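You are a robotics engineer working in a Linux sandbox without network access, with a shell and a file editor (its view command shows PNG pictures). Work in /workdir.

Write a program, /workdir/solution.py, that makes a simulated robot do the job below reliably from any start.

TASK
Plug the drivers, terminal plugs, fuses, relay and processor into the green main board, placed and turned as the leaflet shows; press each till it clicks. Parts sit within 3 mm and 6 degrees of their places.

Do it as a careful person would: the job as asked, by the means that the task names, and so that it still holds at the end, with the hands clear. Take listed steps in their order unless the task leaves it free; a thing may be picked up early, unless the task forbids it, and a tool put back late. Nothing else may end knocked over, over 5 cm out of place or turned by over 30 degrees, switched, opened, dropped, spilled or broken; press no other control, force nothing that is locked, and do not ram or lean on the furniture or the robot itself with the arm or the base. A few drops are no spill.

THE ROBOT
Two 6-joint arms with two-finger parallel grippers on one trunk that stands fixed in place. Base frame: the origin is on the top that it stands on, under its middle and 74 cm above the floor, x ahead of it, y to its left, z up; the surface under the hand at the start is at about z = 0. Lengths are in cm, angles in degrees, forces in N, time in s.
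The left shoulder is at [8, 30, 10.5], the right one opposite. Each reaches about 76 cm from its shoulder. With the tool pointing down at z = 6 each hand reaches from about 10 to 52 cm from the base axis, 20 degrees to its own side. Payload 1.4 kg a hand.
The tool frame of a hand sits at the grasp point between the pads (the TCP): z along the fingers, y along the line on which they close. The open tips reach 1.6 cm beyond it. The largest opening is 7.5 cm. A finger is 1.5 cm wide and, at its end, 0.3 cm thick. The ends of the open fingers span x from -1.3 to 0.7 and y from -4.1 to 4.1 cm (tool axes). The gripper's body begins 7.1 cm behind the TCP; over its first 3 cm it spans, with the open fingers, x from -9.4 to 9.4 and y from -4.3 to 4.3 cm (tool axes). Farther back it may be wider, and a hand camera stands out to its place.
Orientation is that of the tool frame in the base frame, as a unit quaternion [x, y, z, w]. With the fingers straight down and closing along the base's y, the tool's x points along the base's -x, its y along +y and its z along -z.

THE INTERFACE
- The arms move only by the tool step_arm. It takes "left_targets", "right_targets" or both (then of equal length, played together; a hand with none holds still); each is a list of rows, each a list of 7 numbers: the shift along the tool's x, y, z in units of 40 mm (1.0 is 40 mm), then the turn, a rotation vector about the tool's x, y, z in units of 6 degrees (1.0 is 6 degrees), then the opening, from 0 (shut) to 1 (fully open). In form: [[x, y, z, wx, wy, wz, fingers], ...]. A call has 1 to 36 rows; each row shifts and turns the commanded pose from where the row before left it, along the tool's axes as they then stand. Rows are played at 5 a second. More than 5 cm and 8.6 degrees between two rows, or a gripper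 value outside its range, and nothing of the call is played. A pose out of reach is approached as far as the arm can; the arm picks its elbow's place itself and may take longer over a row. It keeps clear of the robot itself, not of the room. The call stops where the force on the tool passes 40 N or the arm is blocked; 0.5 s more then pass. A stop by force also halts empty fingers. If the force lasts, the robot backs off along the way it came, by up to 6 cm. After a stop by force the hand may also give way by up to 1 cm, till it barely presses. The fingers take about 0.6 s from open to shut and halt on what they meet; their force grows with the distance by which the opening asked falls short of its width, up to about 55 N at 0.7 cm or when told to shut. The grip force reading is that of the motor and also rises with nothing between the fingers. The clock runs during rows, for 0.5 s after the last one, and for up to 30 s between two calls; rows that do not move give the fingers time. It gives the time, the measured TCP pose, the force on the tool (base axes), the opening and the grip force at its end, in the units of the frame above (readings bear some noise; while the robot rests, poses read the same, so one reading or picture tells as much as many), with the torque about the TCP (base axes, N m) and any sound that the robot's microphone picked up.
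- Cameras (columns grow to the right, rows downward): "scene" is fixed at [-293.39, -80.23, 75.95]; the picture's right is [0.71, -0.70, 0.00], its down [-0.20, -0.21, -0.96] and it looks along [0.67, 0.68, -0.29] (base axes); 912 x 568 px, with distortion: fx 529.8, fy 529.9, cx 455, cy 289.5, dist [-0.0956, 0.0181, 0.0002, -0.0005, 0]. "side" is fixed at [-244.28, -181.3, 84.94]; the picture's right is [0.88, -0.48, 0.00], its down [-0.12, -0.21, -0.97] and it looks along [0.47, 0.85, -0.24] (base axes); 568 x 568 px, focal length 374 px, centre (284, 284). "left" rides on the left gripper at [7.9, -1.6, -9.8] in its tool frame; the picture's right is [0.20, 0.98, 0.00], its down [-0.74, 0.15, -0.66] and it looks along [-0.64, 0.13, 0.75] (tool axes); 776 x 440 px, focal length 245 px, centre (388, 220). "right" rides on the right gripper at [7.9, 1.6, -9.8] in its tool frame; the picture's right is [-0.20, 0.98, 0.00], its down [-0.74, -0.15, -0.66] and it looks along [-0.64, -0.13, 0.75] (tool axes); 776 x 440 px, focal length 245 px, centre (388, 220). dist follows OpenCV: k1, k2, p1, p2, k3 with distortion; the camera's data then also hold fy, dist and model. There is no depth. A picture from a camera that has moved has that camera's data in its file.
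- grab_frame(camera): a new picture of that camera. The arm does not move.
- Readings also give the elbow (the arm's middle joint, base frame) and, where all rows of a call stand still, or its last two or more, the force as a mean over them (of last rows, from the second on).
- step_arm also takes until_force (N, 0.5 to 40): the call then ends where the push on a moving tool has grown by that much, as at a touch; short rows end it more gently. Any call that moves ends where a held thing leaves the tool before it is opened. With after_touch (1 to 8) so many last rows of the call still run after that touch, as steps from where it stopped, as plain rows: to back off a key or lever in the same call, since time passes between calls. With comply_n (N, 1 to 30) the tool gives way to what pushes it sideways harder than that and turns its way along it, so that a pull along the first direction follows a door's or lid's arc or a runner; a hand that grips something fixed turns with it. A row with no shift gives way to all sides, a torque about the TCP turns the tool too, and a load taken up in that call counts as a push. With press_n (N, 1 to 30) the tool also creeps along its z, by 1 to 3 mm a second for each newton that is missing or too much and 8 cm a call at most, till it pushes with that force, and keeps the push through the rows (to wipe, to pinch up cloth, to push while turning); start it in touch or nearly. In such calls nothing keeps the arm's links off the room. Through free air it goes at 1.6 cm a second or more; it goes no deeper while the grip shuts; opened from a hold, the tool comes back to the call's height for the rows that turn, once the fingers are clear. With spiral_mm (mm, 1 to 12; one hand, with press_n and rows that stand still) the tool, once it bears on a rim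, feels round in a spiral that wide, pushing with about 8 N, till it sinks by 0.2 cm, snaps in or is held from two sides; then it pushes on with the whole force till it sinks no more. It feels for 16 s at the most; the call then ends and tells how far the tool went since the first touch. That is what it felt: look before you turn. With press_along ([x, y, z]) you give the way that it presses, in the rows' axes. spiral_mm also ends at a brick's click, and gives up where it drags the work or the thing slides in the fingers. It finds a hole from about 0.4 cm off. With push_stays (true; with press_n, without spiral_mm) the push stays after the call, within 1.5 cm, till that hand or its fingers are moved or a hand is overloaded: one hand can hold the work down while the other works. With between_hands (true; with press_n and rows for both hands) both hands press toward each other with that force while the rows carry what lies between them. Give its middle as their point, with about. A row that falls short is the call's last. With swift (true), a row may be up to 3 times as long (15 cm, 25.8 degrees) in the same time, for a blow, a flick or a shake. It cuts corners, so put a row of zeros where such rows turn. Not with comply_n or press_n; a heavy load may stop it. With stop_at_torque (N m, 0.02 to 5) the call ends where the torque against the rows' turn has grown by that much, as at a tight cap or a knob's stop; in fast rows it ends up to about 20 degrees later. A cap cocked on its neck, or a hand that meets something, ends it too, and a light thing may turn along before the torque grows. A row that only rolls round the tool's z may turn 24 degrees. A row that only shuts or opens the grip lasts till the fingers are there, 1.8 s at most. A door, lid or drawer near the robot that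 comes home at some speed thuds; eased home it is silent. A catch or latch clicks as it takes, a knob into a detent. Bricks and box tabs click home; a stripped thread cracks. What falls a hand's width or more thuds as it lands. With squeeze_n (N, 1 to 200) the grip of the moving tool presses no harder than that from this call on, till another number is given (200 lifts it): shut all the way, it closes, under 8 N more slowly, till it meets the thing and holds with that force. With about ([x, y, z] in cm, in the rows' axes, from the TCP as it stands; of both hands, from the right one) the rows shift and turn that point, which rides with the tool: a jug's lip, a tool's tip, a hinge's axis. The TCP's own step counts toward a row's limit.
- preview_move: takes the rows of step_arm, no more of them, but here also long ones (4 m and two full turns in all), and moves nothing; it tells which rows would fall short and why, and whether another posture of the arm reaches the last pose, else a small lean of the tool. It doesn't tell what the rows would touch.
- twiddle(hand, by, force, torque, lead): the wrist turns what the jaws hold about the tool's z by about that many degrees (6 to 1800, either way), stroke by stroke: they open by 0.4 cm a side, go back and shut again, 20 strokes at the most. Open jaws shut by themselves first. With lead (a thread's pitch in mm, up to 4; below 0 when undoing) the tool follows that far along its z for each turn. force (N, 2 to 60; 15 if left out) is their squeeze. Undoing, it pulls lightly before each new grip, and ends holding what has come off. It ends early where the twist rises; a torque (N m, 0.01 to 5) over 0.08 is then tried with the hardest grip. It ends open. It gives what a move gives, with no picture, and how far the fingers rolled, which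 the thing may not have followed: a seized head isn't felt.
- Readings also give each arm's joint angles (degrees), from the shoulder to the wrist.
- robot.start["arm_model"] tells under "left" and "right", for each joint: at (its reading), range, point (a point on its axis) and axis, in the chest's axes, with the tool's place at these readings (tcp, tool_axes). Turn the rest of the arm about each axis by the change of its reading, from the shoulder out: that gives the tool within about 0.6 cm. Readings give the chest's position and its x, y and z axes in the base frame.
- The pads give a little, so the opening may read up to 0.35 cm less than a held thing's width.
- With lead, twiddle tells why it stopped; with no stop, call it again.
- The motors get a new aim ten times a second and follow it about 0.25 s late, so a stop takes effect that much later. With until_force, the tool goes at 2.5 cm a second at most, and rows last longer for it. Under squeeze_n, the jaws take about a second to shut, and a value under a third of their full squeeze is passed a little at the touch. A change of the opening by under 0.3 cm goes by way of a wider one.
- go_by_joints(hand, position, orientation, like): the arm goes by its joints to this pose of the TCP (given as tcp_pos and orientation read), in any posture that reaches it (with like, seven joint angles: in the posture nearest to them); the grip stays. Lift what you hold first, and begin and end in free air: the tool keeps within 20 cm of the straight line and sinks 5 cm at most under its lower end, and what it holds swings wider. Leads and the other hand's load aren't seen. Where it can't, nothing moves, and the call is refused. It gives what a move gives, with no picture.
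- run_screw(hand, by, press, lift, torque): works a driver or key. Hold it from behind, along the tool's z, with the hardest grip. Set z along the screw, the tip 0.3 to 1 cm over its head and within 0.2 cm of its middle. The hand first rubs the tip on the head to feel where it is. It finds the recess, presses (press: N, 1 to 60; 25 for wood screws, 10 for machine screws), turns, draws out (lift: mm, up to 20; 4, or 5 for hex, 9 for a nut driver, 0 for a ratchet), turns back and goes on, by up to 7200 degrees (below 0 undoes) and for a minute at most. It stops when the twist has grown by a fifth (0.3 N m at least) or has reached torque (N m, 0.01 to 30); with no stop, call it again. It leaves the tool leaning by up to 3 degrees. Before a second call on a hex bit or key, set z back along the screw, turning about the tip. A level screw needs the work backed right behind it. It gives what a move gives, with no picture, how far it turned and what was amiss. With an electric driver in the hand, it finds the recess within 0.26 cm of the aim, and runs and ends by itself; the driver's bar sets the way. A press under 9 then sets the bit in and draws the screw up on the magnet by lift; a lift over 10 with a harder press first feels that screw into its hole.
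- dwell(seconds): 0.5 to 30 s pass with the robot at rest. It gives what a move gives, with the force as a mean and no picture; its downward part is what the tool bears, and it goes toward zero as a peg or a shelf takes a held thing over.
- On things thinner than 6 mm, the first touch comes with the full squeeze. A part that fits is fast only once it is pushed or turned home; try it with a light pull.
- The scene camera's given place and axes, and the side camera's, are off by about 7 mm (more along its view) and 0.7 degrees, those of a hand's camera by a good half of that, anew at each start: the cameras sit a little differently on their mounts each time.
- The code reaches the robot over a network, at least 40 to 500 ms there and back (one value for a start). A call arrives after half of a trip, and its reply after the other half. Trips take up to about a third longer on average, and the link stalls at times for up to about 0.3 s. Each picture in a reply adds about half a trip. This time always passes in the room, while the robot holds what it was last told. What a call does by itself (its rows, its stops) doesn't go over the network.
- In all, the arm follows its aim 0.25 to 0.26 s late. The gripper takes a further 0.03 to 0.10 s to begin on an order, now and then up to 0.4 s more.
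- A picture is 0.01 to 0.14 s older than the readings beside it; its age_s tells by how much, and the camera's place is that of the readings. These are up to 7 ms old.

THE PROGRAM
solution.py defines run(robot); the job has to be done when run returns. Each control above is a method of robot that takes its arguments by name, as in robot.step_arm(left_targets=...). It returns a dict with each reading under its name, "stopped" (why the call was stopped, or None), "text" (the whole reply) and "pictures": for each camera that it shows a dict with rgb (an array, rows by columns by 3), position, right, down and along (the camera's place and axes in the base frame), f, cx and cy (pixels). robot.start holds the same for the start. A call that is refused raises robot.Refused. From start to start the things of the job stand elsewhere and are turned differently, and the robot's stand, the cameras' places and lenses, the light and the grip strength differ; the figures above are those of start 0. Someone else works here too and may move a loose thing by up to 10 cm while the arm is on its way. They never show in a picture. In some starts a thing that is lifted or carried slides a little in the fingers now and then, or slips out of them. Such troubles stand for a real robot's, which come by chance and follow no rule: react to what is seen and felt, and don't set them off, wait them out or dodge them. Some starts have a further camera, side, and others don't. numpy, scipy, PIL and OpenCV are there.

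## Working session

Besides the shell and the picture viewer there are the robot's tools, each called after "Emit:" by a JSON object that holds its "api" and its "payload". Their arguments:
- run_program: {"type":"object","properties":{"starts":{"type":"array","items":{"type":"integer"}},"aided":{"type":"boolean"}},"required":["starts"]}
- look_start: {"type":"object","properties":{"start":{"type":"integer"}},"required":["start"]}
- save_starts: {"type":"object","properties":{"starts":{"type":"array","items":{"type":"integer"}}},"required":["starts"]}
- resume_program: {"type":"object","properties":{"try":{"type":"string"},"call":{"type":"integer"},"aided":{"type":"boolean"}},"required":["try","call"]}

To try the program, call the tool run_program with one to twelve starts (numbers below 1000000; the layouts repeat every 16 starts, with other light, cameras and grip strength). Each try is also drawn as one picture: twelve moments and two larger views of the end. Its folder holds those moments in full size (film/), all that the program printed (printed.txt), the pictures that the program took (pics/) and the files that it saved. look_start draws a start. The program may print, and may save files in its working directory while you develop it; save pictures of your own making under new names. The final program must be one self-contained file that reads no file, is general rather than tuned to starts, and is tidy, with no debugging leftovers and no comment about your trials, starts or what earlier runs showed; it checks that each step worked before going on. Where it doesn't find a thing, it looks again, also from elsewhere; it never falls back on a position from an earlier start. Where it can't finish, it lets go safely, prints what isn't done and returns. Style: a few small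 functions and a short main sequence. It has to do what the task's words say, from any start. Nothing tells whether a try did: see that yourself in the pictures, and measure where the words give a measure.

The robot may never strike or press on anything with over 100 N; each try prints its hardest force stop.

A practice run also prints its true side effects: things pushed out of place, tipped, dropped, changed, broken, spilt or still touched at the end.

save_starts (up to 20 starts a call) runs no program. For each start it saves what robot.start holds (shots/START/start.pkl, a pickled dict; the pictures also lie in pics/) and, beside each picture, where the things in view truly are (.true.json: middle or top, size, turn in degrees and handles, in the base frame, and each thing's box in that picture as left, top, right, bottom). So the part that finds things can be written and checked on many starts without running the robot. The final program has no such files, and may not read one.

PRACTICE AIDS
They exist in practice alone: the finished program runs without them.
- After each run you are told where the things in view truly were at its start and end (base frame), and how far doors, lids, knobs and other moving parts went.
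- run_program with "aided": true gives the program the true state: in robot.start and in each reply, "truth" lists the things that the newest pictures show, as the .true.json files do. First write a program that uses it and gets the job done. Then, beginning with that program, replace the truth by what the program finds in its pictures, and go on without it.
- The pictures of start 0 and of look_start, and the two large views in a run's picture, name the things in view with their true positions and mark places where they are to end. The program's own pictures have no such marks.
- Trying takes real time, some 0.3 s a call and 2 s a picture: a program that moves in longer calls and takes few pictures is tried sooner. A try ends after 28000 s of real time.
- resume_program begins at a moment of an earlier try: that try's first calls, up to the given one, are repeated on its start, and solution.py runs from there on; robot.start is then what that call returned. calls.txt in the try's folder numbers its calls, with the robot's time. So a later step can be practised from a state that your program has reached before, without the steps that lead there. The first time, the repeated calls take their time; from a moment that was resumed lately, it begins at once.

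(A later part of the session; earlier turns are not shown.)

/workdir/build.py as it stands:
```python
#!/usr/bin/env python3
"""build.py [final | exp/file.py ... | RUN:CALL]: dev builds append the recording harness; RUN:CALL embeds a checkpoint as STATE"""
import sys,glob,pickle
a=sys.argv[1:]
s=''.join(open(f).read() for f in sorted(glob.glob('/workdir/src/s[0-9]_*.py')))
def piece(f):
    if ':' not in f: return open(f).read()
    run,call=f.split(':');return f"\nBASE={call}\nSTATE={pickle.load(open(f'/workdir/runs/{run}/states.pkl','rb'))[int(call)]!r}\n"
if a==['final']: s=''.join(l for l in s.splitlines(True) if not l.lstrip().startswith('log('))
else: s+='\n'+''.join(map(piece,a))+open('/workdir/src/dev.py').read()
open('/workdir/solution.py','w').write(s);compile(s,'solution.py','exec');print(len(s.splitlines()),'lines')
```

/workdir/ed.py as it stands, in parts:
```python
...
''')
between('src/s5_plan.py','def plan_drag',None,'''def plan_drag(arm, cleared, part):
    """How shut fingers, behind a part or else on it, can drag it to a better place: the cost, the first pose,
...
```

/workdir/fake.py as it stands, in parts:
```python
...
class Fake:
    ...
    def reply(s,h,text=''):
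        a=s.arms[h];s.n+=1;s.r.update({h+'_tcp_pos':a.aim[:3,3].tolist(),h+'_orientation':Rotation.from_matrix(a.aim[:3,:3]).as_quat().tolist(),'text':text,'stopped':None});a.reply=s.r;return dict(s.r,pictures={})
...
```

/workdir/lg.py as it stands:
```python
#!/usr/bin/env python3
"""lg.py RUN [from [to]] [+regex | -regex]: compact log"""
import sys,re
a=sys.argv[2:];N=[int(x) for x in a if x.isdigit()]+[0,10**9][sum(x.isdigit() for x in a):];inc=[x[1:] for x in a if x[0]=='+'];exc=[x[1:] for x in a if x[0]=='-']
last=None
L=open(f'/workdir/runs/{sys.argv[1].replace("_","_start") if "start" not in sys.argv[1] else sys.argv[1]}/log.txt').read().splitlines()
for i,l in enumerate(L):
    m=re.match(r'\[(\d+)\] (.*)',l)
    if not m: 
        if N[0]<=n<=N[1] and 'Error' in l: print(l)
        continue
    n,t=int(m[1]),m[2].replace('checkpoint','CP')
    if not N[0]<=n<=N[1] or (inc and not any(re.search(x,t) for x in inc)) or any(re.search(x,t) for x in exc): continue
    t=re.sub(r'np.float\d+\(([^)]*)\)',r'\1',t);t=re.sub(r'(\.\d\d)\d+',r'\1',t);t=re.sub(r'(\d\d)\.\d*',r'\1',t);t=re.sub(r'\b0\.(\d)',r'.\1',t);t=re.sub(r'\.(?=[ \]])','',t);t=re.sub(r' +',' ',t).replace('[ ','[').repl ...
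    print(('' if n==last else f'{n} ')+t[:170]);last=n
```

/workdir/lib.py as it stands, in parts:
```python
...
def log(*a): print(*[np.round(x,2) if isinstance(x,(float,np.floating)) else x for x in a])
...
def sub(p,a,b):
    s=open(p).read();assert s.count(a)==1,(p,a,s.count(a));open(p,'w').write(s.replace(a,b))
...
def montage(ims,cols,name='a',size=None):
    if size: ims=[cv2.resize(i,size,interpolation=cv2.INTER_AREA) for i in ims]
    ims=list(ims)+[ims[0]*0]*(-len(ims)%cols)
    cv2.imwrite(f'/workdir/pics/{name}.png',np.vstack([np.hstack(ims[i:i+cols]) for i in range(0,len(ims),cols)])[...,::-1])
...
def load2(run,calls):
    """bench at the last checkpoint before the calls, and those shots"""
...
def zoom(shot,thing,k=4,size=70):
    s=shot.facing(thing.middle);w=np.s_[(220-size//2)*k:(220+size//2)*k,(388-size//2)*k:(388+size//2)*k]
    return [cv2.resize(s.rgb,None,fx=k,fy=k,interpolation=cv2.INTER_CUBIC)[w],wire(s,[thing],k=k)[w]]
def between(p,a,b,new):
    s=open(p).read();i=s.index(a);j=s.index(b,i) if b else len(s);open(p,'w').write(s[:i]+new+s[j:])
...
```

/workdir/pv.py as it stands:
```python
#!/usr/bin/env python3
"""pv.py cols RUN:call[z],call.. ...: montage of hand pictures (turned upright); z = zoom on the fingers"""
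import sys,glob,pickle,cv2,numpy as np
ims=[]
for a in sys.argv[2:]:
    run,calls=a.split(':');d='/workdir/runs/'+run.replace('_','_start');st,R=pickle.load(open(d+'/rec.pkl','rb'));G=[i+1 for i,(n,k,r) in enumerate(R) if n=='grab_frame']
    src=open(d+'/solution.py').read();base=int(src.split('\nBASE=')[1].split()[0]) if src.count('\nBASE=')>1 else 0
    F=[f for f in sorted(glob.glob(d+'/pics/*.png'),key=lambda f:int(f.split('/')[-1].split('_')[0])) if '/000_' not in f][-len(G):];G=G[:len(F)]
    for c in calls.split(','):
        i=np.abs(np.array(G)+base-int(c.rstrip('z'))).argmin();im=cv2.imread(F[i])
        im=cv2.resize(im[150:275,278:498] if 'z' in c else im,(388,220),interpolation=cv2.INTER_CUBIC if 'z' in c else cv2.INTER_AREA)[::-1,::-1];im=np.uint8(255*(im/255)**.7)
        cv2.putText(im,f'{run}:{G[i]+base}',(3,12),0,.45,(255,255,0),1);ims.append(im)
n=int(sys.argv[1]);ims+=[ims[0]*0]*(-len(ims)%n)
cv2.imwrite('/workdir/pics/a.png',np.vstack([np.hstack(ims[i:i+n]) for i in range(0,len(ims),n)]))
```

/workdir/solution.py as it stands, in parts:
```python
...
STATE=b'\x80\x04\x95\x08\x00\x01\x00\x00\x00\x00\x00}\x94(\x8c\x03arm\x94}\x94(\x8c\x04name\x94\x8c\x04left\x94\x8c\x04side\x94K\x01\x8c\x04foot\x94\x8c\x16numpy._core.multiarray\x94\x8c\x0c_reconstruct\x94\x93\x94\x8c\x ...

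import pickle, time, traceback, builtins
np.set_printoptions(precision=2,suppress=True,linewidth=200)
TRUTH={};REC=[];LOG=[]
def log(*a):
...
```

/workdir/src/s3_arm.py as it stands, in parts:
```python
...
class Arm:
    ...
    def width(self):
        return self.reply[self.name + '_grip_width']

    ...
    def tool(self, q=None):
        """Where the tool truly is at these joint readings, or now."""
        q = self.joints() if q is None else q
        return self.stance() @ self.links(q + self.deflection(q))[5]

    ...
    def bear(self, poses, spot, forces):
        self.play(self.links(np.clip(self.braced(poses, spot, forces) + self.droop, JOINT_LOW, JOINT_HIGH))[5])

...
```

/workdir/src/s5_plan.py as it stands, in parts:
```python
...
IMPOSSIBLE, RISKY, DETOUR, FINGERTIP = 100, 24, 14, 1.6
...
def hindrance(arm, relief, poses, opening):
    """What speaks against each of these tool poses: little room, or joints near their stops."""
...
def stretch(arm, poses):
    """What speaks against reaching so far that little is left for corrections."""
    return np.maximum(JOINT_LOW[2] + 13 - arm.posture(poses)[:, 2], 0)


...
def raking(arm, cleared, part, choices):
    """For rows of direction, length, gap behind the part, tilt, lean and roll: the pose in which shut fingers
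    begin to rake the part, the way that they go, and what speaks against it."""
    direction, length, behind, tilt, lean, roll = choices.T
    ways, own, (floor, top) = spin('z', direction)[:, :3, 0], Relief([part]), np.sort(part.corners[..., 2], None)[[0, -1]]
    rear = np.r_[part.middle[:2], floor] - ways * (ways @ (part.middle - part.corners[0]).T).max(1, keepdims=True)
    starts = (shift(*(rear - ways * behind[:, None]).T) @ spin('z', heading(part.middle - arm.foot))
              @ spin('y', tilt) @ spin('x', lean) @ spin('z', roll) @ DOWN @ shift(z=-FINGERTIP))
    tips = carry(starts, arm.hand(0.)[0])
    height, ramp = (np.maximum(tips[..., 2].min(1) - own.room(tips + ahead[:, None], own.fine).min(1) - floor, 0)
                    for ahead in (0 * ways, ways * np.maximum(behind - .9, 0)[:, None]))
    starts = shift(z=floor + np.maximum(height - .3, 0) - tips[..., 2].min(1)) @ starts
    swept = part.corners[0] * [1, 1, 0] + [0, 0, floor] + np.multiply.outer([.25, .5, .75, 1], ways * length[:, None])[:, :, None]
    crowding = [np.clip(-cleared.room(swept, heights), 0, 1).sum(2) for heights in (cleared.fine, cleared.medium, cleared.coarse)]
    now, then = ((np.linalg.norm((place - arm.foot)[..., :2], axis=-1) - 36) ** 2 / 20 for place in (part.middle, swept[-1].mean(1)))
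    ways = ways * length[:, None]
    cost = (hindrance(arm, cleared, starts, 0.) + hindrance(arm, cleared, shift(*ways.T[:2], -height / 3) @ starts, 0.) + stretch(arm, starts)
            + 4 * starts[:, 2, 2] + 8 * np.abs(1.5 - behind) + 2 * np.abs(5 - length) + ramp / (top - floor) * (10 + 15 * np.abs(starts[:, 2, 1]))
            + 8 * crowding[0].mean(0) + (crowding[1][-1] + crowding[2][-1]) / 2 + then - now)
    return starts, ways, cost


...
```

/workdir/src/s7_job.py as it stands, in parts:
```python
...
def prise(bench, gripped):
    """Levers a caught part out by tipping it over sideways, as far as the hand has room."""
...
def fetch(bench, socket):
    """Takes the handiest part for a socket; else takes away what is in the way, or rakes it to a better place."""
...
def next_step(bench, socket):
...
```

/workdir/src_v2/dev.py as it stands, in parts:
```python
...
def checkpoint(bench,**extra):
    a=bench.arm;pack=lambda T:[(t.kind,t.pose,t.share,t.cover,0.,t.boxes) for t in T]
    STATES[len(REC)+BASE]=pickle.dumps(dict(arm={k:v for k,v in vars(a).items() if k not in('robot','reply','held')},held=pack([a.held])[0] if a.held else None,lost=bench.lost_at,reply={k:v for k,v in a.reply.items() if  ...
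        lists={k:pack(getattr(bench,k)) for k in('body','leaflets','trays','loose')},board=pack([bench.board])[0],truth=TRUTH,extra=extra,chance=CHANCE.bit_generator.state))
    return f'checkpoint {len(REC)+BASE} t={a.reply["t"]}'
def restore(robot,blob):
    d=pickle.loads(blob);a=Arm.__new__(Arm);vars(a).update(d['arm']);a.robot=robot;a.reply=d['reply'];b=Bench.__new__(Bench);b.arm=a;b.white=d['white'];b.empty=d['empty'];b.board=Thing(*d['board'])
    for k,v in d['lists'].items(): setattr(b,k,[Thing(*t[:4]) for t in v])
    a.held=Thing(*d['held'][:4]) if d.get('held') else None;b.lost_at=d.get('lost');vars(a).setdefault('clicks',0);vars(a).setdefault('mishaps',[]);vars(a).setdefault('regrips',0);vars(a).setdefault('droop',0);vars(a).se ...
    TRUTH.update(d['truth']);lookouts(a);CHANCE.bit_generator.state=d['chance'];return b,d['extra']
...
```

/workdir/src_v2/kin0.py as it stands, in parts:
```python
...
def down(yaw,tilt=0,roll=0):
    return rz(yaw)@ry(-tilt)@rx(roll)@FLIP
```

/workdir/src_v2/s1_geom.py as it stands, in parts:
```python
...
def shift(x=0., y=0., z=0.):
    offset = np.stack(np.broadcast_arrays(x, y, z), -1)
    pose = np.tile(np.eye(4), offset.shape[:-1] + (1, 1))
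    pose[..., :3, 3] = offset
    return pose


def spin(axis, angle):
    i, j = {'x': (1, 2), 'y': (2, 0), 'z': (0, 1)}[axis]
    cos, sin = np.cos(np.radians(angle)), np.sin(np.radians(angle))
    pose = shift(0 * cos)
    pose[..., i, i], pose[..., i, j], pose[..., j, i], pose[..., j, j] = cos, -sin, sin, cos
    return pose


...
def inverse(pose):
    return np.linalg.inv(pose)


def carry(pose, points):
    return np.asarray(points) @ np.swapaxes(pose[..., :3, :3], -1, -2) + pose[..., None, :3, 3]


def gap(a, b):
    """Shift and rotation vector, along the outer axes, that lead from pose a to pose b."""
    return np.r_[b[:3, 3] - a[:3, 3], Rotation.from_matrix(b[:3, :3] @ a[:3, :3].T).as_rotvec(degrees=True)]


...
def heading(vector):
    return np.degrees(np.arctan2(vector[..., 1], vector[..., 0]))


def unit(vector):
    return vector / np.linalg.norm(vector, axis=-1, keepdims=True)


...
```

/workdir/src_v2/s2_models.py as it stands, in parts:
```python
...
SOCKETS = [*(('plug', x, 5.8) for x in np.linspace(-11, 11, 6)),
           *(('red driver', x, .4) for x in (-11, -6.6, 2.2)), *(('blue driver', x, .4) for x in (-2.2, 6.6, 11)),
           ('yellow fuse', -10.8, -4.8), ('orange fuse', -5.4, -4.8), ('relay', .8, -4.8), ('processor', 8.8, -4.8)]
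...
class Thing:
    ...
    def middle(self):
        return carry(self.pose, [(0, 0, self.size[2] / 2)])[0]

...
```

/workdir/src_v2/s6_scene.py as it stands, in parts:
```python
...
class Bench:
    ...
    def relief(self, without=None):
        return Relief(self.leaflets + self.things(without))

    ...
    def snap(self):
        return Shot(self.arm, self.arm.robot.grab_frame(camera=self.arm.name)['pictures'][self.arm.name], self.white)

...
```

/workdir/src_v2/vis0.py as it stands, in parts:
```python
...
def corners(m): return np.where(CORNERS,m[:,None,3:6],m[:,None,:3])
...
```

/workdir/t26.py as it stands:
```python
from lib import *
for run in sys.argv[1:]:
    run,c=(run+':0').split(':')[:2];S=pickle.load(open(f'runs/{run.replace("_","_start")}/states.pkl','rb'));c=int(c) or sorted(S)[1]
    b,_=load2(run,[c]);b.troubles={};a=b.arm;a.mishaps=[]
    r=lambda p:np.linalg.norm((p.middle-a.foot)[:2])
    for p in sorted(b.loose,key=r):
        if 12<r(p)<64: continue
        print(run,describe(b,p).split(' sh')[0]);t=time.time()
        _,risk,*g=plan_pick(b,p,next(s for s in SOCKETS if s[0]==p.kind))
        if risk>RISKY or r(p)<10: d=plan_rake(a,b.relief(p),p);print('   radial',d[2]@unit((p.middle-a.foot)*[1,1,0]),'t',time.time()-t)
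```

```bash
cd /workdir && export OMP_NUM_THREADS=1 && python3 - <<'E'
from lib import *
sub('src/s5_plan.py',"2 * np.abs(5 - length)","1.5 * (5 - length) ** 2")
E
cat > exp/far3.py <<'E'

LIMIT=900
def run(robot):
    bench,_=restore(robot,STATE);bench.troubles={};arm=bench.arm;arm.mishaps=[]
    socket=SOCKETS[12]
    for _ in range(7):
        if arm.held: break
        try:
            log(checkpoint(bench), socket);next_step(bench,socket)
        except (Setback, robot.Refused) as e: log('SETBACK',e)
E
./build.py exp/far3.py 029_start10:91; for s in 0 7 15 5 12 11; do echo == $s; ./lg.py 029_$s 36 999 '+TARGET|SETBACK|dragged|snap|SAYS' | cut -c1-120; done
```

```text
1759 lines
== 0
38 TARGET red driver at [77 39 .98] r 72 up [-.08 -.04 1] yaw 155 sh .84 cv .71 | d [.15 .12 -.22] tilt 5/0 dyaw 4
58 TARGET red driver at [77 39 1.09] r 72 up [0 0 1] yaw 151 sh .84 cv .73 | d [.16 -.05 -.11] tilt 0/0 dyaw -0
68 dragged [-3.78 1.6 .06 .28 -1.29 -1.97]
69 TARGET red driver at [74 40 1.09] r 69 up [0 0 1] yaw 151 sh .00 cv .66 | d [1.88 .09 -.11] tilt 0/0 dyaw -6
91 SAYS heard: snap
92 SAYS stopped in row 3 (left hand): the arm was blocked; the commanded pose is now the measured one
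99 TARGET blue driver at [74 32 1.09] r 69 up [0 0 1] yaw 142 sh .77 cv .62 | d [-.1 .13 -.11] tilt 0/0 dyaw 5
124 SAYS heard: snap
== 7
40 TARGET orange fuse at [69 49 .23] r 66 up [.05 -1 .08] yaw -33 sh .94 cv 1.10 | d [.33 -.25 -.17] tilt 85/90 dyaw -1
49 SAYS stopped in row 4 (left hand): the force on the tool passed its limit at 40 N (the readings are from after the st
SETBACK stopped in row 4 (left hand): the force on the tool passed its limit at 40 N (the readings are from after the st
TARGET orange fuse at [69 49 .38] r 67 up [0 -1 0] yaw -32 sh .81 cv 1.16 | d [1.14 .23 -.02] tilt 90/90 dyaw 2
== 15
39 TARGET orange fuse at [73 32 .37] r 68 up [.08 -1 .03] yaw 25 sh .87 cv .94 | d [-.01 -.13 -.03] tilt 88/90 dyaw -0
49 dragged [-3.62 -3.52 .36 .34 -.92 -.06]
50 TARGET orange fuse at [71 30 .38] r 66 up [0 1 0] yaw -154 sh .00 cv 1.20 | d [1 .8 -.02] tilt 90/90 dyaw 0
== 5
37 TARGET plug at [16 24 1.83] r 12 up [.03 -.15 .99] yaw 30 sh .85 cv .43 | d [.24 -.32 .53] tilt 9/0 dyaw -0
66 SAYS heard: snap
72 TARGET yellow fuse at [71 40 .16] r 66 up [-.3 -.92 -.24] yaw -175 sh .61 cv .80 | d [.65 .43 -.24] tilt 104/90 dyaw 
== 12
41 TARGET red driver at [12 -32 .7] r 7 up [.7 -.03 .71] yaw -58 sh .62 cv .29 | d [.05 -.08 -.5] tilt 44/0 dyaw 4
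60 SAYS heard: snap
66 TARGET red driver at [16 -25 1.3] r 11 up [.01 -.01 1] yaw 107 sh .65 cv .68 | d [.13 .13 .1] tilt 1/0 dyaw -1
84 SAYS heard: snap
90 TARGET plug at [69 -49 1.13] r 66 up [-.02 -.07 1] yaw -137 sh .84 cv .49 | d [-.09 -.37 -.17] tilt 4/0 dyaw -4
113 TARGET plug at [69 -49 1] r 66 up [-.01 -.01 1] yaw -133 sh .95 cv .65 | d [-.05 -.25 -.3] tilt 1/0 dyaw 0
120 SETBACK the part is no longer where it was
TARGET plug at [69 -49 1.16] r 66 up [0 0 1] yaw -133 sh .91 cv .60 | d [.04 -.43 -.14] tilt 0/0 dyaw 0
146 SAYS heard: snap
152 TARGET plug at [69 -56 .67] r 69 up [0 -1 0] yaw -139 sh .77 cv .58 | d [-.19 -.58 -.03] tilt 90/90 dyaw -1
162 dragged [-4.85 1.33 -1.08 .59 1.09 -.03]
163 TARGET plug at [67 -55 .67] r 67 up [0 -1 0] yaw -138 sh .00 cv .87 | d [-2.66 .54 -.03] tilt 90/90 dyaw 1
173 SETBACK something is in the way of the fingers
TARGET plug at [69 -56 .67] r 69 up [0 -1 0] yaw -139 sh .81 cv .88 | d [.01 -.4 -.03] tilt 90/90 dyaw -0
185 SETBACK the fingers hold nothing
202 dragged [-5.03 2.89 -2.45 1.84 3.65 -.44]
203 TARGET plug at [69 -57 .67] r 69 up [0 -1 0] yaw -75 sh .00 cv .83 | d [-2.45 .52 -.03] tilt 90/90 dyaw -1
215 dragged [-5.71 3.02 -2.79 2.42 3.95 -.48]
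216 TARGET plug at [69 -56 .67] r 69 up [0 -1 0] yaw -74 sh .00 cv .84 | d [-2.08 -.02 -.03] tilt 90/90 dyaw 2
234 TARGET plug at [71 -57 .67] r 71 up [0 -1 0] yaw -76 sh .81 cv .81 | d [-.21 -.54 -.03] tilt 90/90 dyaw -0
244 dragged [-5.21 1.71 -.08 -.35 .08 .3]
245 TARGET plug at [68 -56 .67] r 68 up [0 -1 0] yaw -76 sh .00 cv .83 | d [1.92 -1.6 -.03] tilt 90/90 dyaw 3
== 11
39 TARGET red driver at [16 -27 1.14] r 10 up [.99 .03 -.1] yaw -49 sh .81 cv .51 | d [-.06 -.08 -.06] tilt 96/96 dyaw 1
```

Emit:
{"api": "resume_program", "payload": {"try": "029_start10", "call": 91, "aided": true}}

```text
start 10: the program ran to its end; ended at 508 s after 79 calls; force stops 0; side effects: none; picture: runs/031_start10/film.png
truly, at the start (base frame, cm): green main board middle [32.6, 28.3, 1.4], turned -52.0 degrees; motor driver middle [48.9, 15.3, 1.2], turned 156.0 degrees; motor driver middle [71.9, 27.8, 1.2], turned 118.0 degrees; motor driver middle [54.7, 56.0, 1.2], turned 90.0 degrees; motor driver middle [53.1, 40.2, 2.2], turned -75.0 degrees; motor driver middle [50.6, 30.3, 1.1], turned -19.0 degrees; motor driver middle [49.1, 52.6, 1.2], turned 118.0 degrees; terminal plug middle [15.9, 9.7, 2.3], turned -32.0 degrees; terminal plug middle [30.1, 9.1, 1.3], turned -146.0 degrees; terminal plug middle [55.1, 13.4, 1.3], turned 128.0 degrees; terminal plug middle [11.7, -3.1, 1.3], turned -70.0 degrees; terminal plug middle [41.4, -1.6, 1.3], turned 1.0 degrees; terminal plug middle [47.2, 9.0, 1.3], turned 108.0 degrees; plug-in fuse middle [75.5, 30.2, 0.4], turned 16.0 degrees; plug-in fuse middle [63.4, 30.9, 1.4], turned 89.0 degrees; power relay middle [26.3, -4.1, 2.6], turned -1.0 degrees
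truly, at the end (base frame, cm): green main board middle [32.6, 28.3, 1.4], turned -52.0 degrees; motor driver middle [48.9, 15.3, 1.2], turned 156.0 degrees; motor driver middle [37.9, 3.9, 1.2], turned 150.0 degrees; motor driver middle [54.7, 56.0, 1.2], turned 90.0 degrees; motor driver middle [53.1, 40.2, 2.2], turned -75.0 degrees; motor driver middle [50.6, 30.3, 1.1], turned -19.0 degrees; motor driver middle [49.1, 52.6, 1.2], turned 118.0 degrees; terminal plug middle [15.9, 9.7, 2.3], turned -32.0 degrees; terminal plug middle [30.1, 9.1, 1.3], turned -146.0 degrees; terminal plug middle [53.0, 11.8, 0.7], turned 127.0 degrees; terminal plug middle [11.7, -3.1, 1.3], turned -70.0 degrees; terminal plug middle [41.4, -1.6, 1.3], turned 1.0 degrees; terminal plug middle [44.3, 7.6, 0.7], turned 131.0 degrees; plug-in fuse middle [78.1, 35.8, 0.4], turned -47.0 degrees; plug-in fuse middle [63.4, 30.9, 1.4], turned 89.0 degrees; power relay middle [26.3, -4.1, 2.6], turned -1.0 degrees
real 241 s, cpu 65 s
```

```bash
cd /workdir; ./lg.py 031_10 0 999 -upset -sight -press -hold -check -CP '-^grip' -calib | grep -v "stock [^y]" | cut -c1-170; ./pv.py 3 031_10:$(grep raked runs/031_start10/log.txt | sed 's/\[\([0-9]*\)\].*/\1/' | paste -sd,)
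```

```text
96 stock yellow fuse .26 [77 30 1.4] True yellow fuse at [77 30 1.03] r 71 up [-.01 -1 .02] yaw -164 sh .87 cv 1.19 | d [-.06 -.17 .36] tilt 89/90 dyaw -0
rake -1.04 [111 4.7 1.53 -60 11 51] [3 69 44 12 104 51] [-1.71 4.37 0]
102 raked [-1.69 3.4 -.65 -.28 .7 -1.25] 
107 stock yellow fuse .25 [77 32 1.4] True yellow fuse at [77 32 .68] r 71 up [-.01 -1 -.01] yaw -179 sh .88 cv 1.18 | d [.11 -.12 .02] tilt 91/90 dyaw 0
rake 6.34 [83 4.64 1.53 -48 -7.87 -92] [3 68 43 25 85 -91] [.54 4.61 0]
113 raked [.31 3.15 -.05 -1.17 .61 -1.8] 
119 stock yellow fuse .26 [77 34 1.4] True yellow fuse at [78 35 .74] r 72 up [.03 1 -.05] yaw -23 sh .84 cv 1.14 | d [.1 -.09 .07] tilt 93/90 dyaw -0
rake 15 [92 6.65 1.59 -51 9.61 89] [-2 70 40 23 101 90] [-.3 6.65 0]
124 raked [-.46 4.98 -.1 -.79 .7 -1.93] 
130 stock yellow fuse .27 [78 37 1.4] True yellow fuse at [79 37 .86] r 74 up [0 1 -.03] yaw -42 sh .82 cv 1.16 | d [-.02 -.11 .18] tilt 92/90 dyaw -0
rake 7.02 [283 3.89 1.49 -57 -18 -83] [-10 71 43 14 67 -88] [.9 -3.78 0]
135 raked [.45 -2.02 -.08 .31 .74 2.13] 
141 stock yellow fuse .26 [79 36 1.4] True yellow fuse at [79 36 .81] r 74 up [-.03 -1 -.05] yaw 137 sh .84 cv 1.19 | d [.24 -.12 .13] tilt 92/90 dyaw 0
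rake 26 [293 2.34 2.73 -52 11 100] [-10 70 44 17 97 96] [.95 -2.14 0]
146 raked [.54 -1.04 -.15 .59 1.13 1.43] 
152 stock yellow fuse .25 [79 37 1.4] True yellow fuse at [79 36 .75] r 74 up [-.05 -1 -.04] yaw 136 sh .80 cv 1.18 | d [.16 .01 .07] tilt 92/90 dyaw -0
rake 30 [-51 2.58 2.06 -58 16 55] [-7 68 46 12 105 53] [1.59 -2.03 0]
158 raked [1.25 -1.71 -.79 .25 2.03 .31] 
164 stock yellow fuse .26 [79 36 1.4] True yellow fuse at [79 36 .76] r 74 up [-.05 -1 -.03] yaw 136 sh .80 cv 1.18 | d [.23 -.04 .08] tilt 92/90 dyaw -0
rake 31 [289 4.4 1.6 -58 -19 -79] [-11 71 43 13 65 -84] [1.43 -4.16 0]
169 raked [.99 -2.75 -.02 .36 1.31 2.18] 
```

View /workdir/pics/a.png

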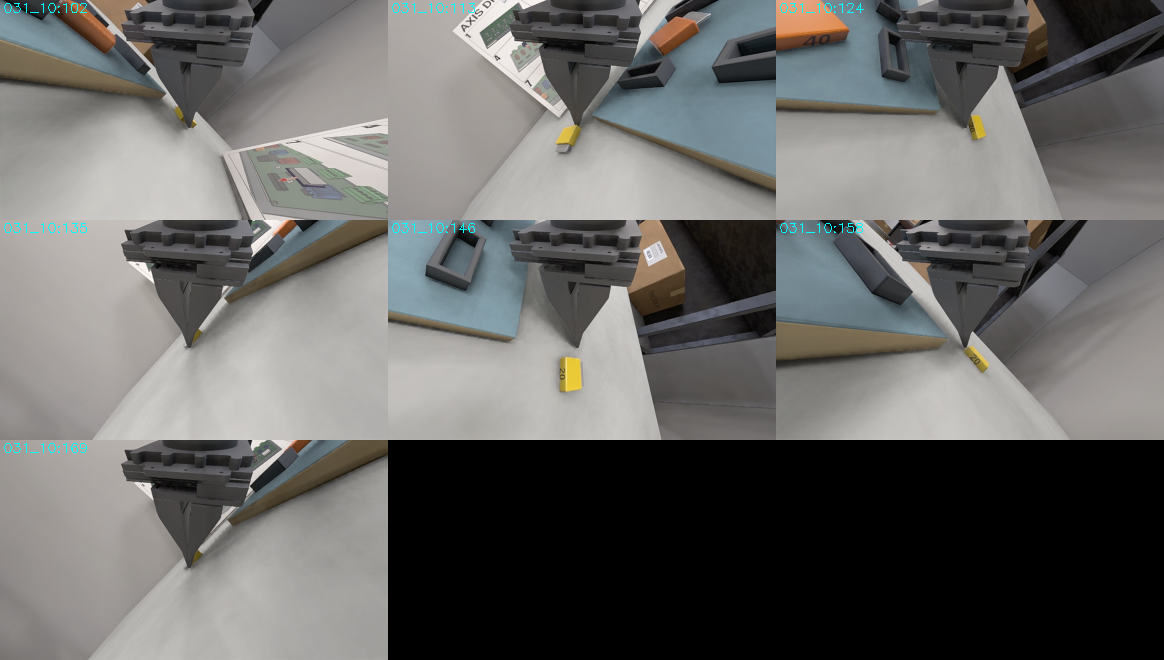

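```bash
cd /workdir && export OMP_NUM_THREADS=1 && grep -h "\] drag " runs/029_start{0,15,12}/log.txt | cut -c1-130; python3 - <<'E'
from lib import *
p='src/s5_plan.py'
between(p,"    now, then = ((np","    return starts, ways, cost",'''    now, then = (np.abs(np.linalg.norm((place - arm.foot)[..., :2], axis=-1) - 36) for place in (part.middle, swept[-1].mean(1)))
    ways = ways * length[:, None]
    cost = (hindrance(arm, cleared, starts, 0.) + hindrance(arm, cleared, shift(*ways.T[:2], -height / 3) @ starts, 0.)
            + stretch(arm, starts) / 2 + 4 * starts[:, 2, 2] + 8 * np.abs(1.5 - behind) + (5.5 - length) ** 2
            + (6 * ramp + height * (8 + 16 * np.abs(starts[:, 2, 1]))) / (top - floor)
            + 8 * crowding[0].mean(0) + (crowding[1][-1] + crowding[2][-1]) / 2 + (then ** 2 - max(now - 4, 0) ** 2) / 8)
''')
sub(p,"ways * length[:, None])[:, :, None]","ways * (length - 1.5)[:, None])[:, :, None]")
E
python3 t26.py 031_10:103 031_10:125 027_7 029_2 027_12 | grep -B2 -A1 ^rake | grep -v ^grip;./build.py exp/far3.py 029_start10:91
```

```text
[43] drag 16.1 beyond 2.75 height 1.57 [-9. 74. 28. 29. 88. 79.] [-0.26  0.97  0.  ]
[62] drag 12.54 beyond 2.71 height 1.64 [ -6.  75.  30.  23.  75. -89.] [-0.87  0.5   0.  ]
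[43] drag -1.83 beyond 3.32 height 0.1 [  0.  71.  32.  34.  90. -96.] [-0.71 -0.71  0.  ]
[156] drag 26.43 beyond 1.62 height 1.04 [-28.  74.  26.  28.  58. -75.] [-0.97  0.26  0.  ]
[167] drag 135.07 beyond 1.56 height 1.04 [-27.  72.  29.  30.  89.  96.] [-0.87  0.5   0.  ]
[178] drag 145.59 beyond 1.56 height 1.04 [-27.  75.  22.  35.  89.  86.] [-0.87  0.5   0.  ]
[197] drag 29.73 beyond 1.63 height 1.06 [-32.  81.  22.  12.  69.  64.] [-0.87  0.5   0.  ]
[209] drag 39.99 beyond 1.62 height 0.96 [-24.  77.  22.  24.  76. -72.] [-0.87  0.5   0.  ]
[220] drag 139.11 beyond 1.63 height 1.04 [-18.  74.  30.  21. 126.  82.] [-0.87  0.5   0.  ]
[238] drag 8.69 beyond 3.15 height 0.64 [-22.  72.  37.  14. 108.  99.] [-0.97  0.26  0.  ]
031_10 yellow fuse at [76.59 32.48  1.03] r 71 up [-0.01 -1.    0.02] yaw -164
rake 14.22 [224.01   7.29   1.56 -53.15  13.68  90.06] [ -4.  71.  39.  21. 102.  87.] [-5.25 -5.07  0.  ]
   radial -5.420549234853266 t 2.2349886894226074
031_10 yellow fuse at [78.03 38.41  0.38] r 73 up [ 0.  1. -0.] yaw -23
rake 37.42 [268.61   4.27   1.55 -54.78 -12.31 -79.18] [ -9.  72.  39.  20.  75. -82.] [-0.1  -4.27  0.  ]
   radial -0.5978652426012366 t 2.102456569671631
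--
027_7 orange fuse at [69.51 49.23  0.33] r 66 up [ 0.03 -1.    0.08] yaw -32
rake -6.1 [197.38   7.87   1.51 -48.05  -9.95 -75.06] [-16.  65.  43.  19.  80. -70.] [-7.52 -2.35  0.  ]
   radial -7.874624457591278 t 2.274592161178589
029_2 yellow fuse at [70.41 40.61  0.45] r 65 up [0.03 1.   0.03] yaw -34
rake 10.97 [136.98   6.93   1.57 -49.13 -11.6   36.05] [-13.  65.  43.  22.  76.  36.] [-5.07  4.73  0.  ]
   radial -4.229284637861261 t 2.6064999103546143
027_12 red driver at [ 12.57 -32.08   0.58] r 7 up [-0.12  0.01  0.99] yaw -64
rake 31.5 [297.83   8.26  -3.01  20.21  21.79  22.27] [-37.   0. 139.  64.  78. -42.] [ 3.85 -7.3   0.  ]
   radial 5.877629218130428 t 3.858583927154541
1760 lines
```

```bash
cd /workdir && export OMP_NUM_THREADS=1 && python3 - <<'E'
from lib import *
p='src/s5_plan.py'
sub(p,"(then ** 2 - max(now - 4, 0) ** 2) / 8)","np.maximum(then ** 2 - max(now - 4, 8) ** 2, 0) / 8)")
E
python3 t26.py 029_12:152 029_12:203 029_0:58| grep -B2 -A1 ^rake | grep -v ^grip;./build.py exp/far3.py 029_start10:91
```

```text
029_12 plug at [ 69.61 -56.94   0.67] r 69 up [ 0. -1.  0.] yaw -139
rake 28.79 [188.21   7.18   0.78 -57.42   5.66 -51.79] [-27.  68.  43.   9.  83.  48.] [-7.11 -1.02  0.  ]
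   radial -6.143124159575065 t 2.4127771854400635
029_12 plug at [ 69.36 -57.14   0.67] r 69 up [-0. -1.  0.] yaw -75
rake 23.21 [191.25   6.87   1.45 -59.4   11.24 -59.93] [-29.  69.  44.   6.  76.  56.] [-6.74 -1.34  0.  ]
   radial -5.663661739209621 t 2.3128321170806885
--
029_0 red driver at [77.04 39.26  1.09] r 72 up [ 0. -0.  1.] yaw 151
rake 29.55 [142.53   7.29   1.42 -62.62   0.33  47.95] [-9. 72. 38.  9. 88. 48.] [-5.79  4.43  0.  ]
   radial -5.163477027891591 t 2.328929901123047
1760 lines
```

Emit:
{"api": "resume_program", "payload": {"try": "029_start10", "call": 91, "aided": true}}

```text
start 10: the program ran to its end; ended at 412 s after 46 calls; force stops 0; side effects: controller fuse low is still touched; picture: runs/032_start10/film.png
truly, at the start (base frame, cm): green main board middle [32.6, 28.3, 1.4], turned -52.0 degrees; motor driver middle [48.9, 15.3, 1.2], turned 156.0 degrees; motor driver middle [71.9, 27.8, 1.2], turned 118.0 degrees; motor driver middle [54.7, 56.0, 1.2], turned 90.0 degrees; motor driver middle [53.1, 40.2, 2.2], turned -75.0 degrees; motor driver middle [50.6, 30.3, 1.1], turned -19.0 degrees; motor driver middle [49.1, 52.6, 1.2], turned 118.0 degrees; terminal plug middle [15.9, 9.7, 2.3], turned -32.0 degrees; terminal plug middle [30.1, 9.1, 1.3], turned -146.0 degrees; terminal plug middle [55.1, 13.4, 1.3], turned 128.0 degrees; terminal plug middle [11.7, -3.1, 1.3], turned -70.0 degrees; terminal plug middle [41.4, -1.6, 1.3], turned 1.0 degrees; terminal plug middle [47.2, 9.0, 1.3], turned 108.0 degrees; plug-in fuse middle [75.5, 30.2, 0.4], turned 16.0 degrees; plug-in fuse middle [63.4, 30.9, 1.4], turned 89.0 degrees; power relay middle [26.3, -4.1, 2.6], turned -1.0 degrees
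truly, at the end (base frame, cm): green main board middle [32.6, 28.3, 1.4], turned -52.0 degrees; motor driver middle [48.9, 15.3, 1.2], turned 156.0 degrees; motor driver middle [37.9, 3.9, 1.2], turned 150.0 degrees; motor driver middle [54.7, 56.0, 1.2], turned 90.0 degrees; motor driver middle [53.1, 40.2, 2.2], turned -75.0 degrees; motor driver middle [50.6, 30.3, 1.1], turned -19.0 degrees; motor driver middle [49.1, 52.6, 1.2], turned 118.0 degrees; terminal plug middle [53.0, 11.8, 0.7], turned 127.0 degrees; terminal plug middle [11.7, -3.1, 1.3], turned -70.0 degrees; terminal plug middle [41.4, -1.6, 1.3], turned 1.0 degrees; terminal plug middle [44.3, 7.6, 0.7], turned 131.0 degrees; plug-in fuse middle [69.5, 22.5, 3.9], turned 108.0 degrees; plug-in fuse middle [63.4, 30.8, 1.4], turned 75.0 degrees; power relay middle [26.3, -4.1, 2.6], turned -1.0 degrees; processor module middle [32.4, -10.5, 1.1], turned -18.0 degrees; drive unit leaflet middle [72.1, 6.8, 13.3], turned -137.0 degrees
real 214 s, cpu 40 s
```

```bash
cd /workdir; ./lg.py 032_10 0 999 -upset -sight -press -check -CP '-^grip' -calib | grep -v "stock [^y]" | cut -c1-170; ./pv.py 3 032_10:$(grep raked runs/032_start10/log.txt | sed 's/\[\([0-9]*\)\].*/\1/' | paste -sd,)
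```

```text
96 stock yellow fuse .26 [77 30 1.4] True yellow fuse at [77 30 .95] r 72 up [-.02 -1 .01] yaw -164 sh .87 cv 1.21 | d [0 -.25 .28] tilt 89/90 dyaw -0
rake 17 [222 6.64 1.54 -57 14 79] [-2 73 37 17 103 77] [-4.91 -4.47 0]
102 raked [-4.76 -3.71 -.49 .04 .04 .97] 
108 stock yellow fuse .26 [77 27 1.4] True yellow fuse at [76 27 .74] r 71 up [.01 -1 .06] yaw -86 sh .81 cv 1.23 | d [-.06 -.13 .08] tilt 87/90 dyaw -0
rake 22 [224 6.65 1.4 -62 6.12 42] [-1 71 41 10 93 39] [-4.74 -4.67 0]
113 raked [-4.48 -3.66 -.03 -.08 -.33 1.59] 
119 stock yellow fuse .25 [77 26 1.4] True yellow fuse at [76 25 .84] r 71 up [.03 -.99 .11] yaw -70 sh .73 cv 1.21 | d [.05 -.22 .18] tilt 84/90 dyaw -1
rake 17 [213 7.42 1.43 -54 -12 -83] [2 75 33 23 76 -86] [-6.18 -4.1 0]
125 raked [-6.06 -3.67 .34 .04 -1.25 .54] 
130 stock yellow fuse .25 [72 23 1.4] True yellow fuse at [71 22 .75] r 66 up [-.02 1 .04] yaw 106 sh .77 cv 1.21 | d [-.09 -.15 .12] tilt 88/90 dyaw -0
132 last look [-.05 -.39 .08 .28 -1.78 .96] yellow fuse at [71 22 .51] r 66 up [0 1 .03] yaw 107 sh .77 cv .64 | d [-.15 -.52 -.13] tilt 89/90 dyaw 1
134 at grip [-.04 .04 .13 -.1 -.27 .18]
137 hold [.04 .03 .04] moved .06 share .86 width 2.81 tilt 89/91 dyaw -2
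```

```bash
cd /workdir && export OMP_NUM_THREADS=1 && python3 - <<'E'
from lib import *
p='src/s5_plan.py'
sub(p,"    rear = np.r_[part.middle[:2], floor] - ways","    outward = (part.middle - arm.foot)[:2]\n    rear = np.r_[part.middle[:2] + (outward - 36 * unit(outward)) / 80, floor] - ways")
sub(p,"spin('z', heading(part.middle - arm.foot))","spin('z', heading(outward))")
sub(p,"8 * np.abs(1.5 - behind)","8 * np.abs(1.3 - behind)")
E
grep -n "prised\|trays " runs/027_start14/log.txt | cut -c1-150 | head -20; cat exp/wedge.py | head -40
```

```text
170:[174] trays 0.9 1366.11 1281.89
171:[176] trays 0.9 1122.8 1088.98
267:[284] trays 0.91 1823.06 1909.15
268:[286] trays 0.92 1632.11 1739.83
312:[337] trays 0.73 1435.83 1796.46
313:[339] trays 0.76 1538.75 1578.66
422:[460] trays 0.96 2035.94 1990.79
423:[462] trays 0.25 1988.58 2098.92
424:[464] prised [ 1.99 -0.41  1.27 -1.79 38.39  1.68] [-2.5, -1.9, 12.5] 1.14
425:[466] trays -0.04 2533.16 2186.45
438:[478] trays 0.47 1790.01 1906.2
468:[542] trays 0.96 2938.77 2917.14
469:[544] trays -0.15 2636.68 2655.19
470:[546] prised [ 1.1  -0.55  0.12 -0.87 29.57 -0.6 ] [-3.6, -5.4, -3.6] 2.81
471:[548] trays 0.19 2074.55 2410.09
485:[560] trays 0.63 2556.9 2398.01
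486:[562] trays 0.23 2157.4 2413.35
487:[564] prised [ 0.65 -0.31  0.79 -1.09 18.49  0.  ] [-7.3, -5.1, 2.1] 2.82
488:[566] trays -0.03 1814.34 2216.4
502:[578] trays 0.48 2528.93 2477.12

LIMIT=200
def run(robot):
    bench,X=restore(robot,STATE);s=[s for s in SOCKETS if s[0]=='yellow fuse'][0]
    for i in range(3):
        try: fetch(bench,s);break
        except Setback as e: log('SETBACK',e)
```

```bash
cd /workdir && export OMP_NUM_THREADS=1 && ./lg.py 027_14 450 480 -upset -CP | grep -v "stock [^y]" | cut -c1-170; python3 - <<'E'
from lib import *
b,S=load2('027_14',[455,458,460,462,466,474]);p=[p for p in b.loose if 'yellow' in p.kind][0]
ims=[zoom(s,p,4,100)[0] for s in S[:3]]+[cv2.resize(s.rgb[:,168:608],(400,400)) for s in S[3:5]]+[zoom(S[5],p,4,100)[0]]
montage(ims,3)
E
```

```text
451 check [(.67, .22)] [0 .01 .09 -1.29 -1.63 -.76] d [-.04 -.12 -.08] tilt 0/4 dyaw 1
grip 1.35 .2 [0 0 0 0 .6 0 1.1] tilt 1.24 [56 -4 128 55 89 -37]
455 stock yellow fuse .18 [20 -14 1.4] True yellow fuse at [19 -13 2.75] r 21 up [.02 .03 1] yaw 91 sh .75 cv .68 | d [-.18 -.03 .05] tilt 2/0 dyaw 1
grip 1.35 .2 [0 0 0 0 .6 0 1.1] tilt 1.93 [56 -3 127 56 88 -38]
457 last look [-.03 -.12 -.01 .01 .21 .55] yellow fuse at [19 -13 2.74] r 21 up [.02 .03 1] yaw 91 sh .87 cv .55 | d [-.21 -.15 .04] tilt 2/0 dyaw 1
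459 at grip [.02 0 -.08 -.22 .08 -.01]
460 trays .96 2035 1990
462 trays .25 1988 2098
464 prised [1.99 -.41 1.27 -1.79 38 1.68] [-2.5, -1.9, 12] 1.14
466 trays -.04 2533 2186
469 SETBACK the part is caught in its tray
grip 3.02 .72 [3 -15 0 0 .45 0 1.1] tilt 25 [31 18 109 76 78 23]
473 stock yellow fuse .17 [20 -12 1.4] True yellow fuse at [19 -12 3.05] r 22 up [-.36 .01 .93] yaw 88 sh .78 cv .60 | d [-.19 -.14 .35] tilt 21/20 dyaw -0
grip 2.06 .54 [0 -6 0 0 .45 0 1.1] tilt 15 [62 14 111 68 96 -28]
475 last look [-.04 -.14 0 -.18 .23 .52] yellow fuse at [19 -12 3.05] r 22 up [-.36 .01 .93] yaw 88 sh .88 cv .55 | d [-.23 -.28 .35] tilt 21/20 dyaw 1
477 at grip [.09 -.03 -.03 -.15 .13 .03]
478 trays .47 1790 1906
480 hold [.08 -.01 .04] moved .09 share .92 width .76 tilt 21/19 dyaw -0
seat [328 1.52] True [-1 39 68 67 94 31]
```

View /workdir/pics/a.png

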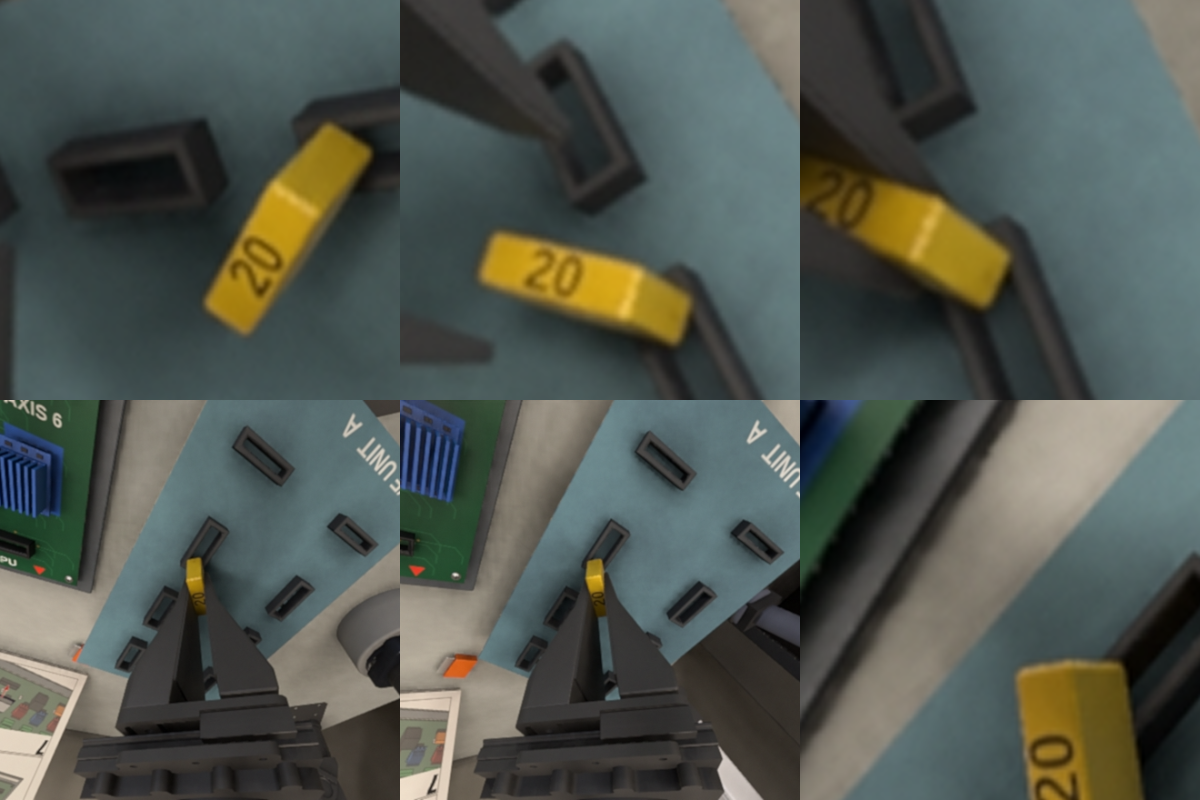

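```bash
cd /workdir && export OMP_NUM_THREADS=1 && python3 - <<'E'
from lib import *
p='src/s7_job.py'
between(p,'def prise(','def draw_out','''def prise(bench, gripped):
    """Levers a caught part out: rocks it to both sides, as far as the hand has room, while it holds the tray down."""
    arm, part = bench.arm, gripped @ bench.arm.held.pose
    hinge = shift(*part[:3, 3]) @ spin('z', heading(gripped[:3, 1]))
    for side in (1, -1):
        tipped = hinge @ spin('y', side * np.arange(0, 51, 5)) @ inverse(hinge)
        low = carry(tipped @ part, corners(arm.held.boxes).reshape(-1, 3))[..., 2].min(1)
        poses = shift(z=low[0] - low) @ tipped @ gripped
        poses = poses[:max(1, np.cumprod(hindrance(arm, bench.relief(), shift(z=.8) @ poses, arm.width()) < IMPOSSIBLE).sum())]
        for P in (poses, poses[::-1]):
            arm.bear(P, part[:3, 3], np.full(len(P), 12))
            log('prised', len(poses), gap(gripped, arm.tool()), arm.reply[arm.name + '_ft_force'], arm.reply[arm.name + '_ft_torque'], arm.width(), bench.snap() and '')


''')
E
cat > exp/wedge.py <<'E'

LIMIT=300
_sq=square_choices
def square_choices(slacks=(.6,1.1)):
    c=_sq(slacks);return c[np.isin(c[:,0],(1,3))] if len(slacks)==2 else c
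def run(robot):
    bench,X=restore(robot,STATE);s=[s for s in SOCKETS if s[0]=='yellow fuse'][0]
    for i in range(1):
        try: fetch(bench,s);break
        except Setback as e: log('SETBACK',e)
E
./build.py exp/wedge.py 017_start14:37
```

```text
1764 lines
```

Emit:
{"api": "resume_program", "payload": {"try": "017_start14", "call": 37, "aided": true}}

```text
start 14: the program ran to its end; ended at 140 s after 19 calls; force stops 0; side effects: controller fuse low is still touched; picture: runs/033_start14/film.png
truly, at the start (base frame, cm): green main board middle [36.8, -27.5, 1.4], turned 145.0 degrees; motor driver middle [19.3, -36.7, 1.2], turned 87.0 degrees; terminal plug middle [70.9, -44.6, 1.3], turned -13.0 degrees; terminal plug middle [68.5, -50.0, 1.3], turned -10.0 degrees; terminal plug middle [59.8, -56.4, 1.3], turned -71.0 degrees; terminal plug middle [62.6, -33.2, 1.3], turned -44.0 degrees; plug-in fuse middle [35.5, -3.1, 0.4], turned 39.0 degrees; power relay middle [59.8, -36.6, 2.6], turned 37.0 degrees; processor module middle [32.1, -49.6, 1.0], turned -95.0 degrees; drive unit parts board middle [53.5, -47.6, 1.0], turned -45.0 degrees; drive unit parts board middle [17.5, -11.5, 1.0], turned -45.0 degrees; drive unit leaflet middle [58.8, -7.0, 13.3], turned -45.0 degrees
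truly, at the end (base frame, cm): green main board middle [36.8, -27.5, 1.4], turned 145.0 degrees; motor driver middle [12.1, -20.7, 4.1], turned 27.0 degrees; motor driver middle [24.8, -3.7, 5.1], turned -19.0 degrees; terminal plug middle [70.9, -44.6, 1.3], turned -13.0 degrees; terminal plug middle [68.5, -50.0, 1.3], turned -10.0 degrees; plug-in fuse middle [20.3, -14.7, 4.3], turned -95.0 degrees; plug-in fuse middle [35.5, -3.1, 0.4], turned 39.0 degrees; power relay middle [59.8, -36.6, 2.6], turned 37.0 degrees; processor module middle [32.1, -49.6, 1.0], turned -95.0 degrees; drive unit parts board middle [18.3, -11.3, 3.7], turned -44.0 degrees; drive unit leaflet middle [58.8, -7.0, 13.3], turned -45.0 degrees; brown mailer left lid wing middle [24.7, -19.4, -33.8], turned to 0.0 degrees (shut 90.0, open 0.0)
truly, parts that move: brown mailer left inner wall turns from 90 (shut) to 0 (open) degrees: 0 at the start, 0 to 0 on the way, 0 at the end; brown mailer left lid wing turns from 90 (shut) to 0 (open) degrees: 0 at the start, 0 to 0 on the way, 0 at the end
real 78 s, cpu 6 s
```

```bash
cd /workdir; ./lg.py 033_14 0 999 -upset -CP | grep -v "stock [^y]" | cut -c1-170; ./pv.py 3 033_14:$(grep "prised\|trays" runs/033_start14/log.txt | sed 's/\[\([0-9]*\)\].*/\1/' | tail -6| paste -sd,)
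```

```text
37 grip 1.35 .2 [3 0 0 0 .6 0 1.1] tilt .06 [42 -4 128 56 90 39]
43 stock yellow fuse .19 [19 -13 1.4] True yellow fuse at [19 -13 2.84] r 21 up [-.01 -.01 1] yaw -89 sh .75 cv .78 | d [-.15 -.09 .14] tilt 1/0 dyaw 1
grip 1.35 .2 [1 0 0 0 .6 0 1.1] tilt .69 [42 -4 128 57 89 38]
45 last look [-.09 .01 -.01 .04 -.28 -.93] yellow fuse at [19 -13 2.83] r 21 up [-.01 0 1] yaw -90 sh .75 cv .77 | d [-.25 -.08 .13] tilt 1/0 dyaw -0
47 at grip [-.11 .07 .07 .02 .05 -.03]
48 trays .82 1696 2376
50 trays .04 1707 2339
53 prised 8 [.37 2.54 -.57 -30 .02 -.24] [-1.3, -7.5, 11] [.96, .1, .01] 3.19 
55 prised 8 [.42 1.19 -.04 2.51 -.69 -.23] [.1, 4.4, 9.1] [-.02, -.01, -.04] 2.83 
56 SAYS right hand out of reach, approached as far as the arm can: row 11 (row 11: the arm would meet the robot's body; short by .4 cm and 4.0 degrees)
SETBACK the arm fell short
```

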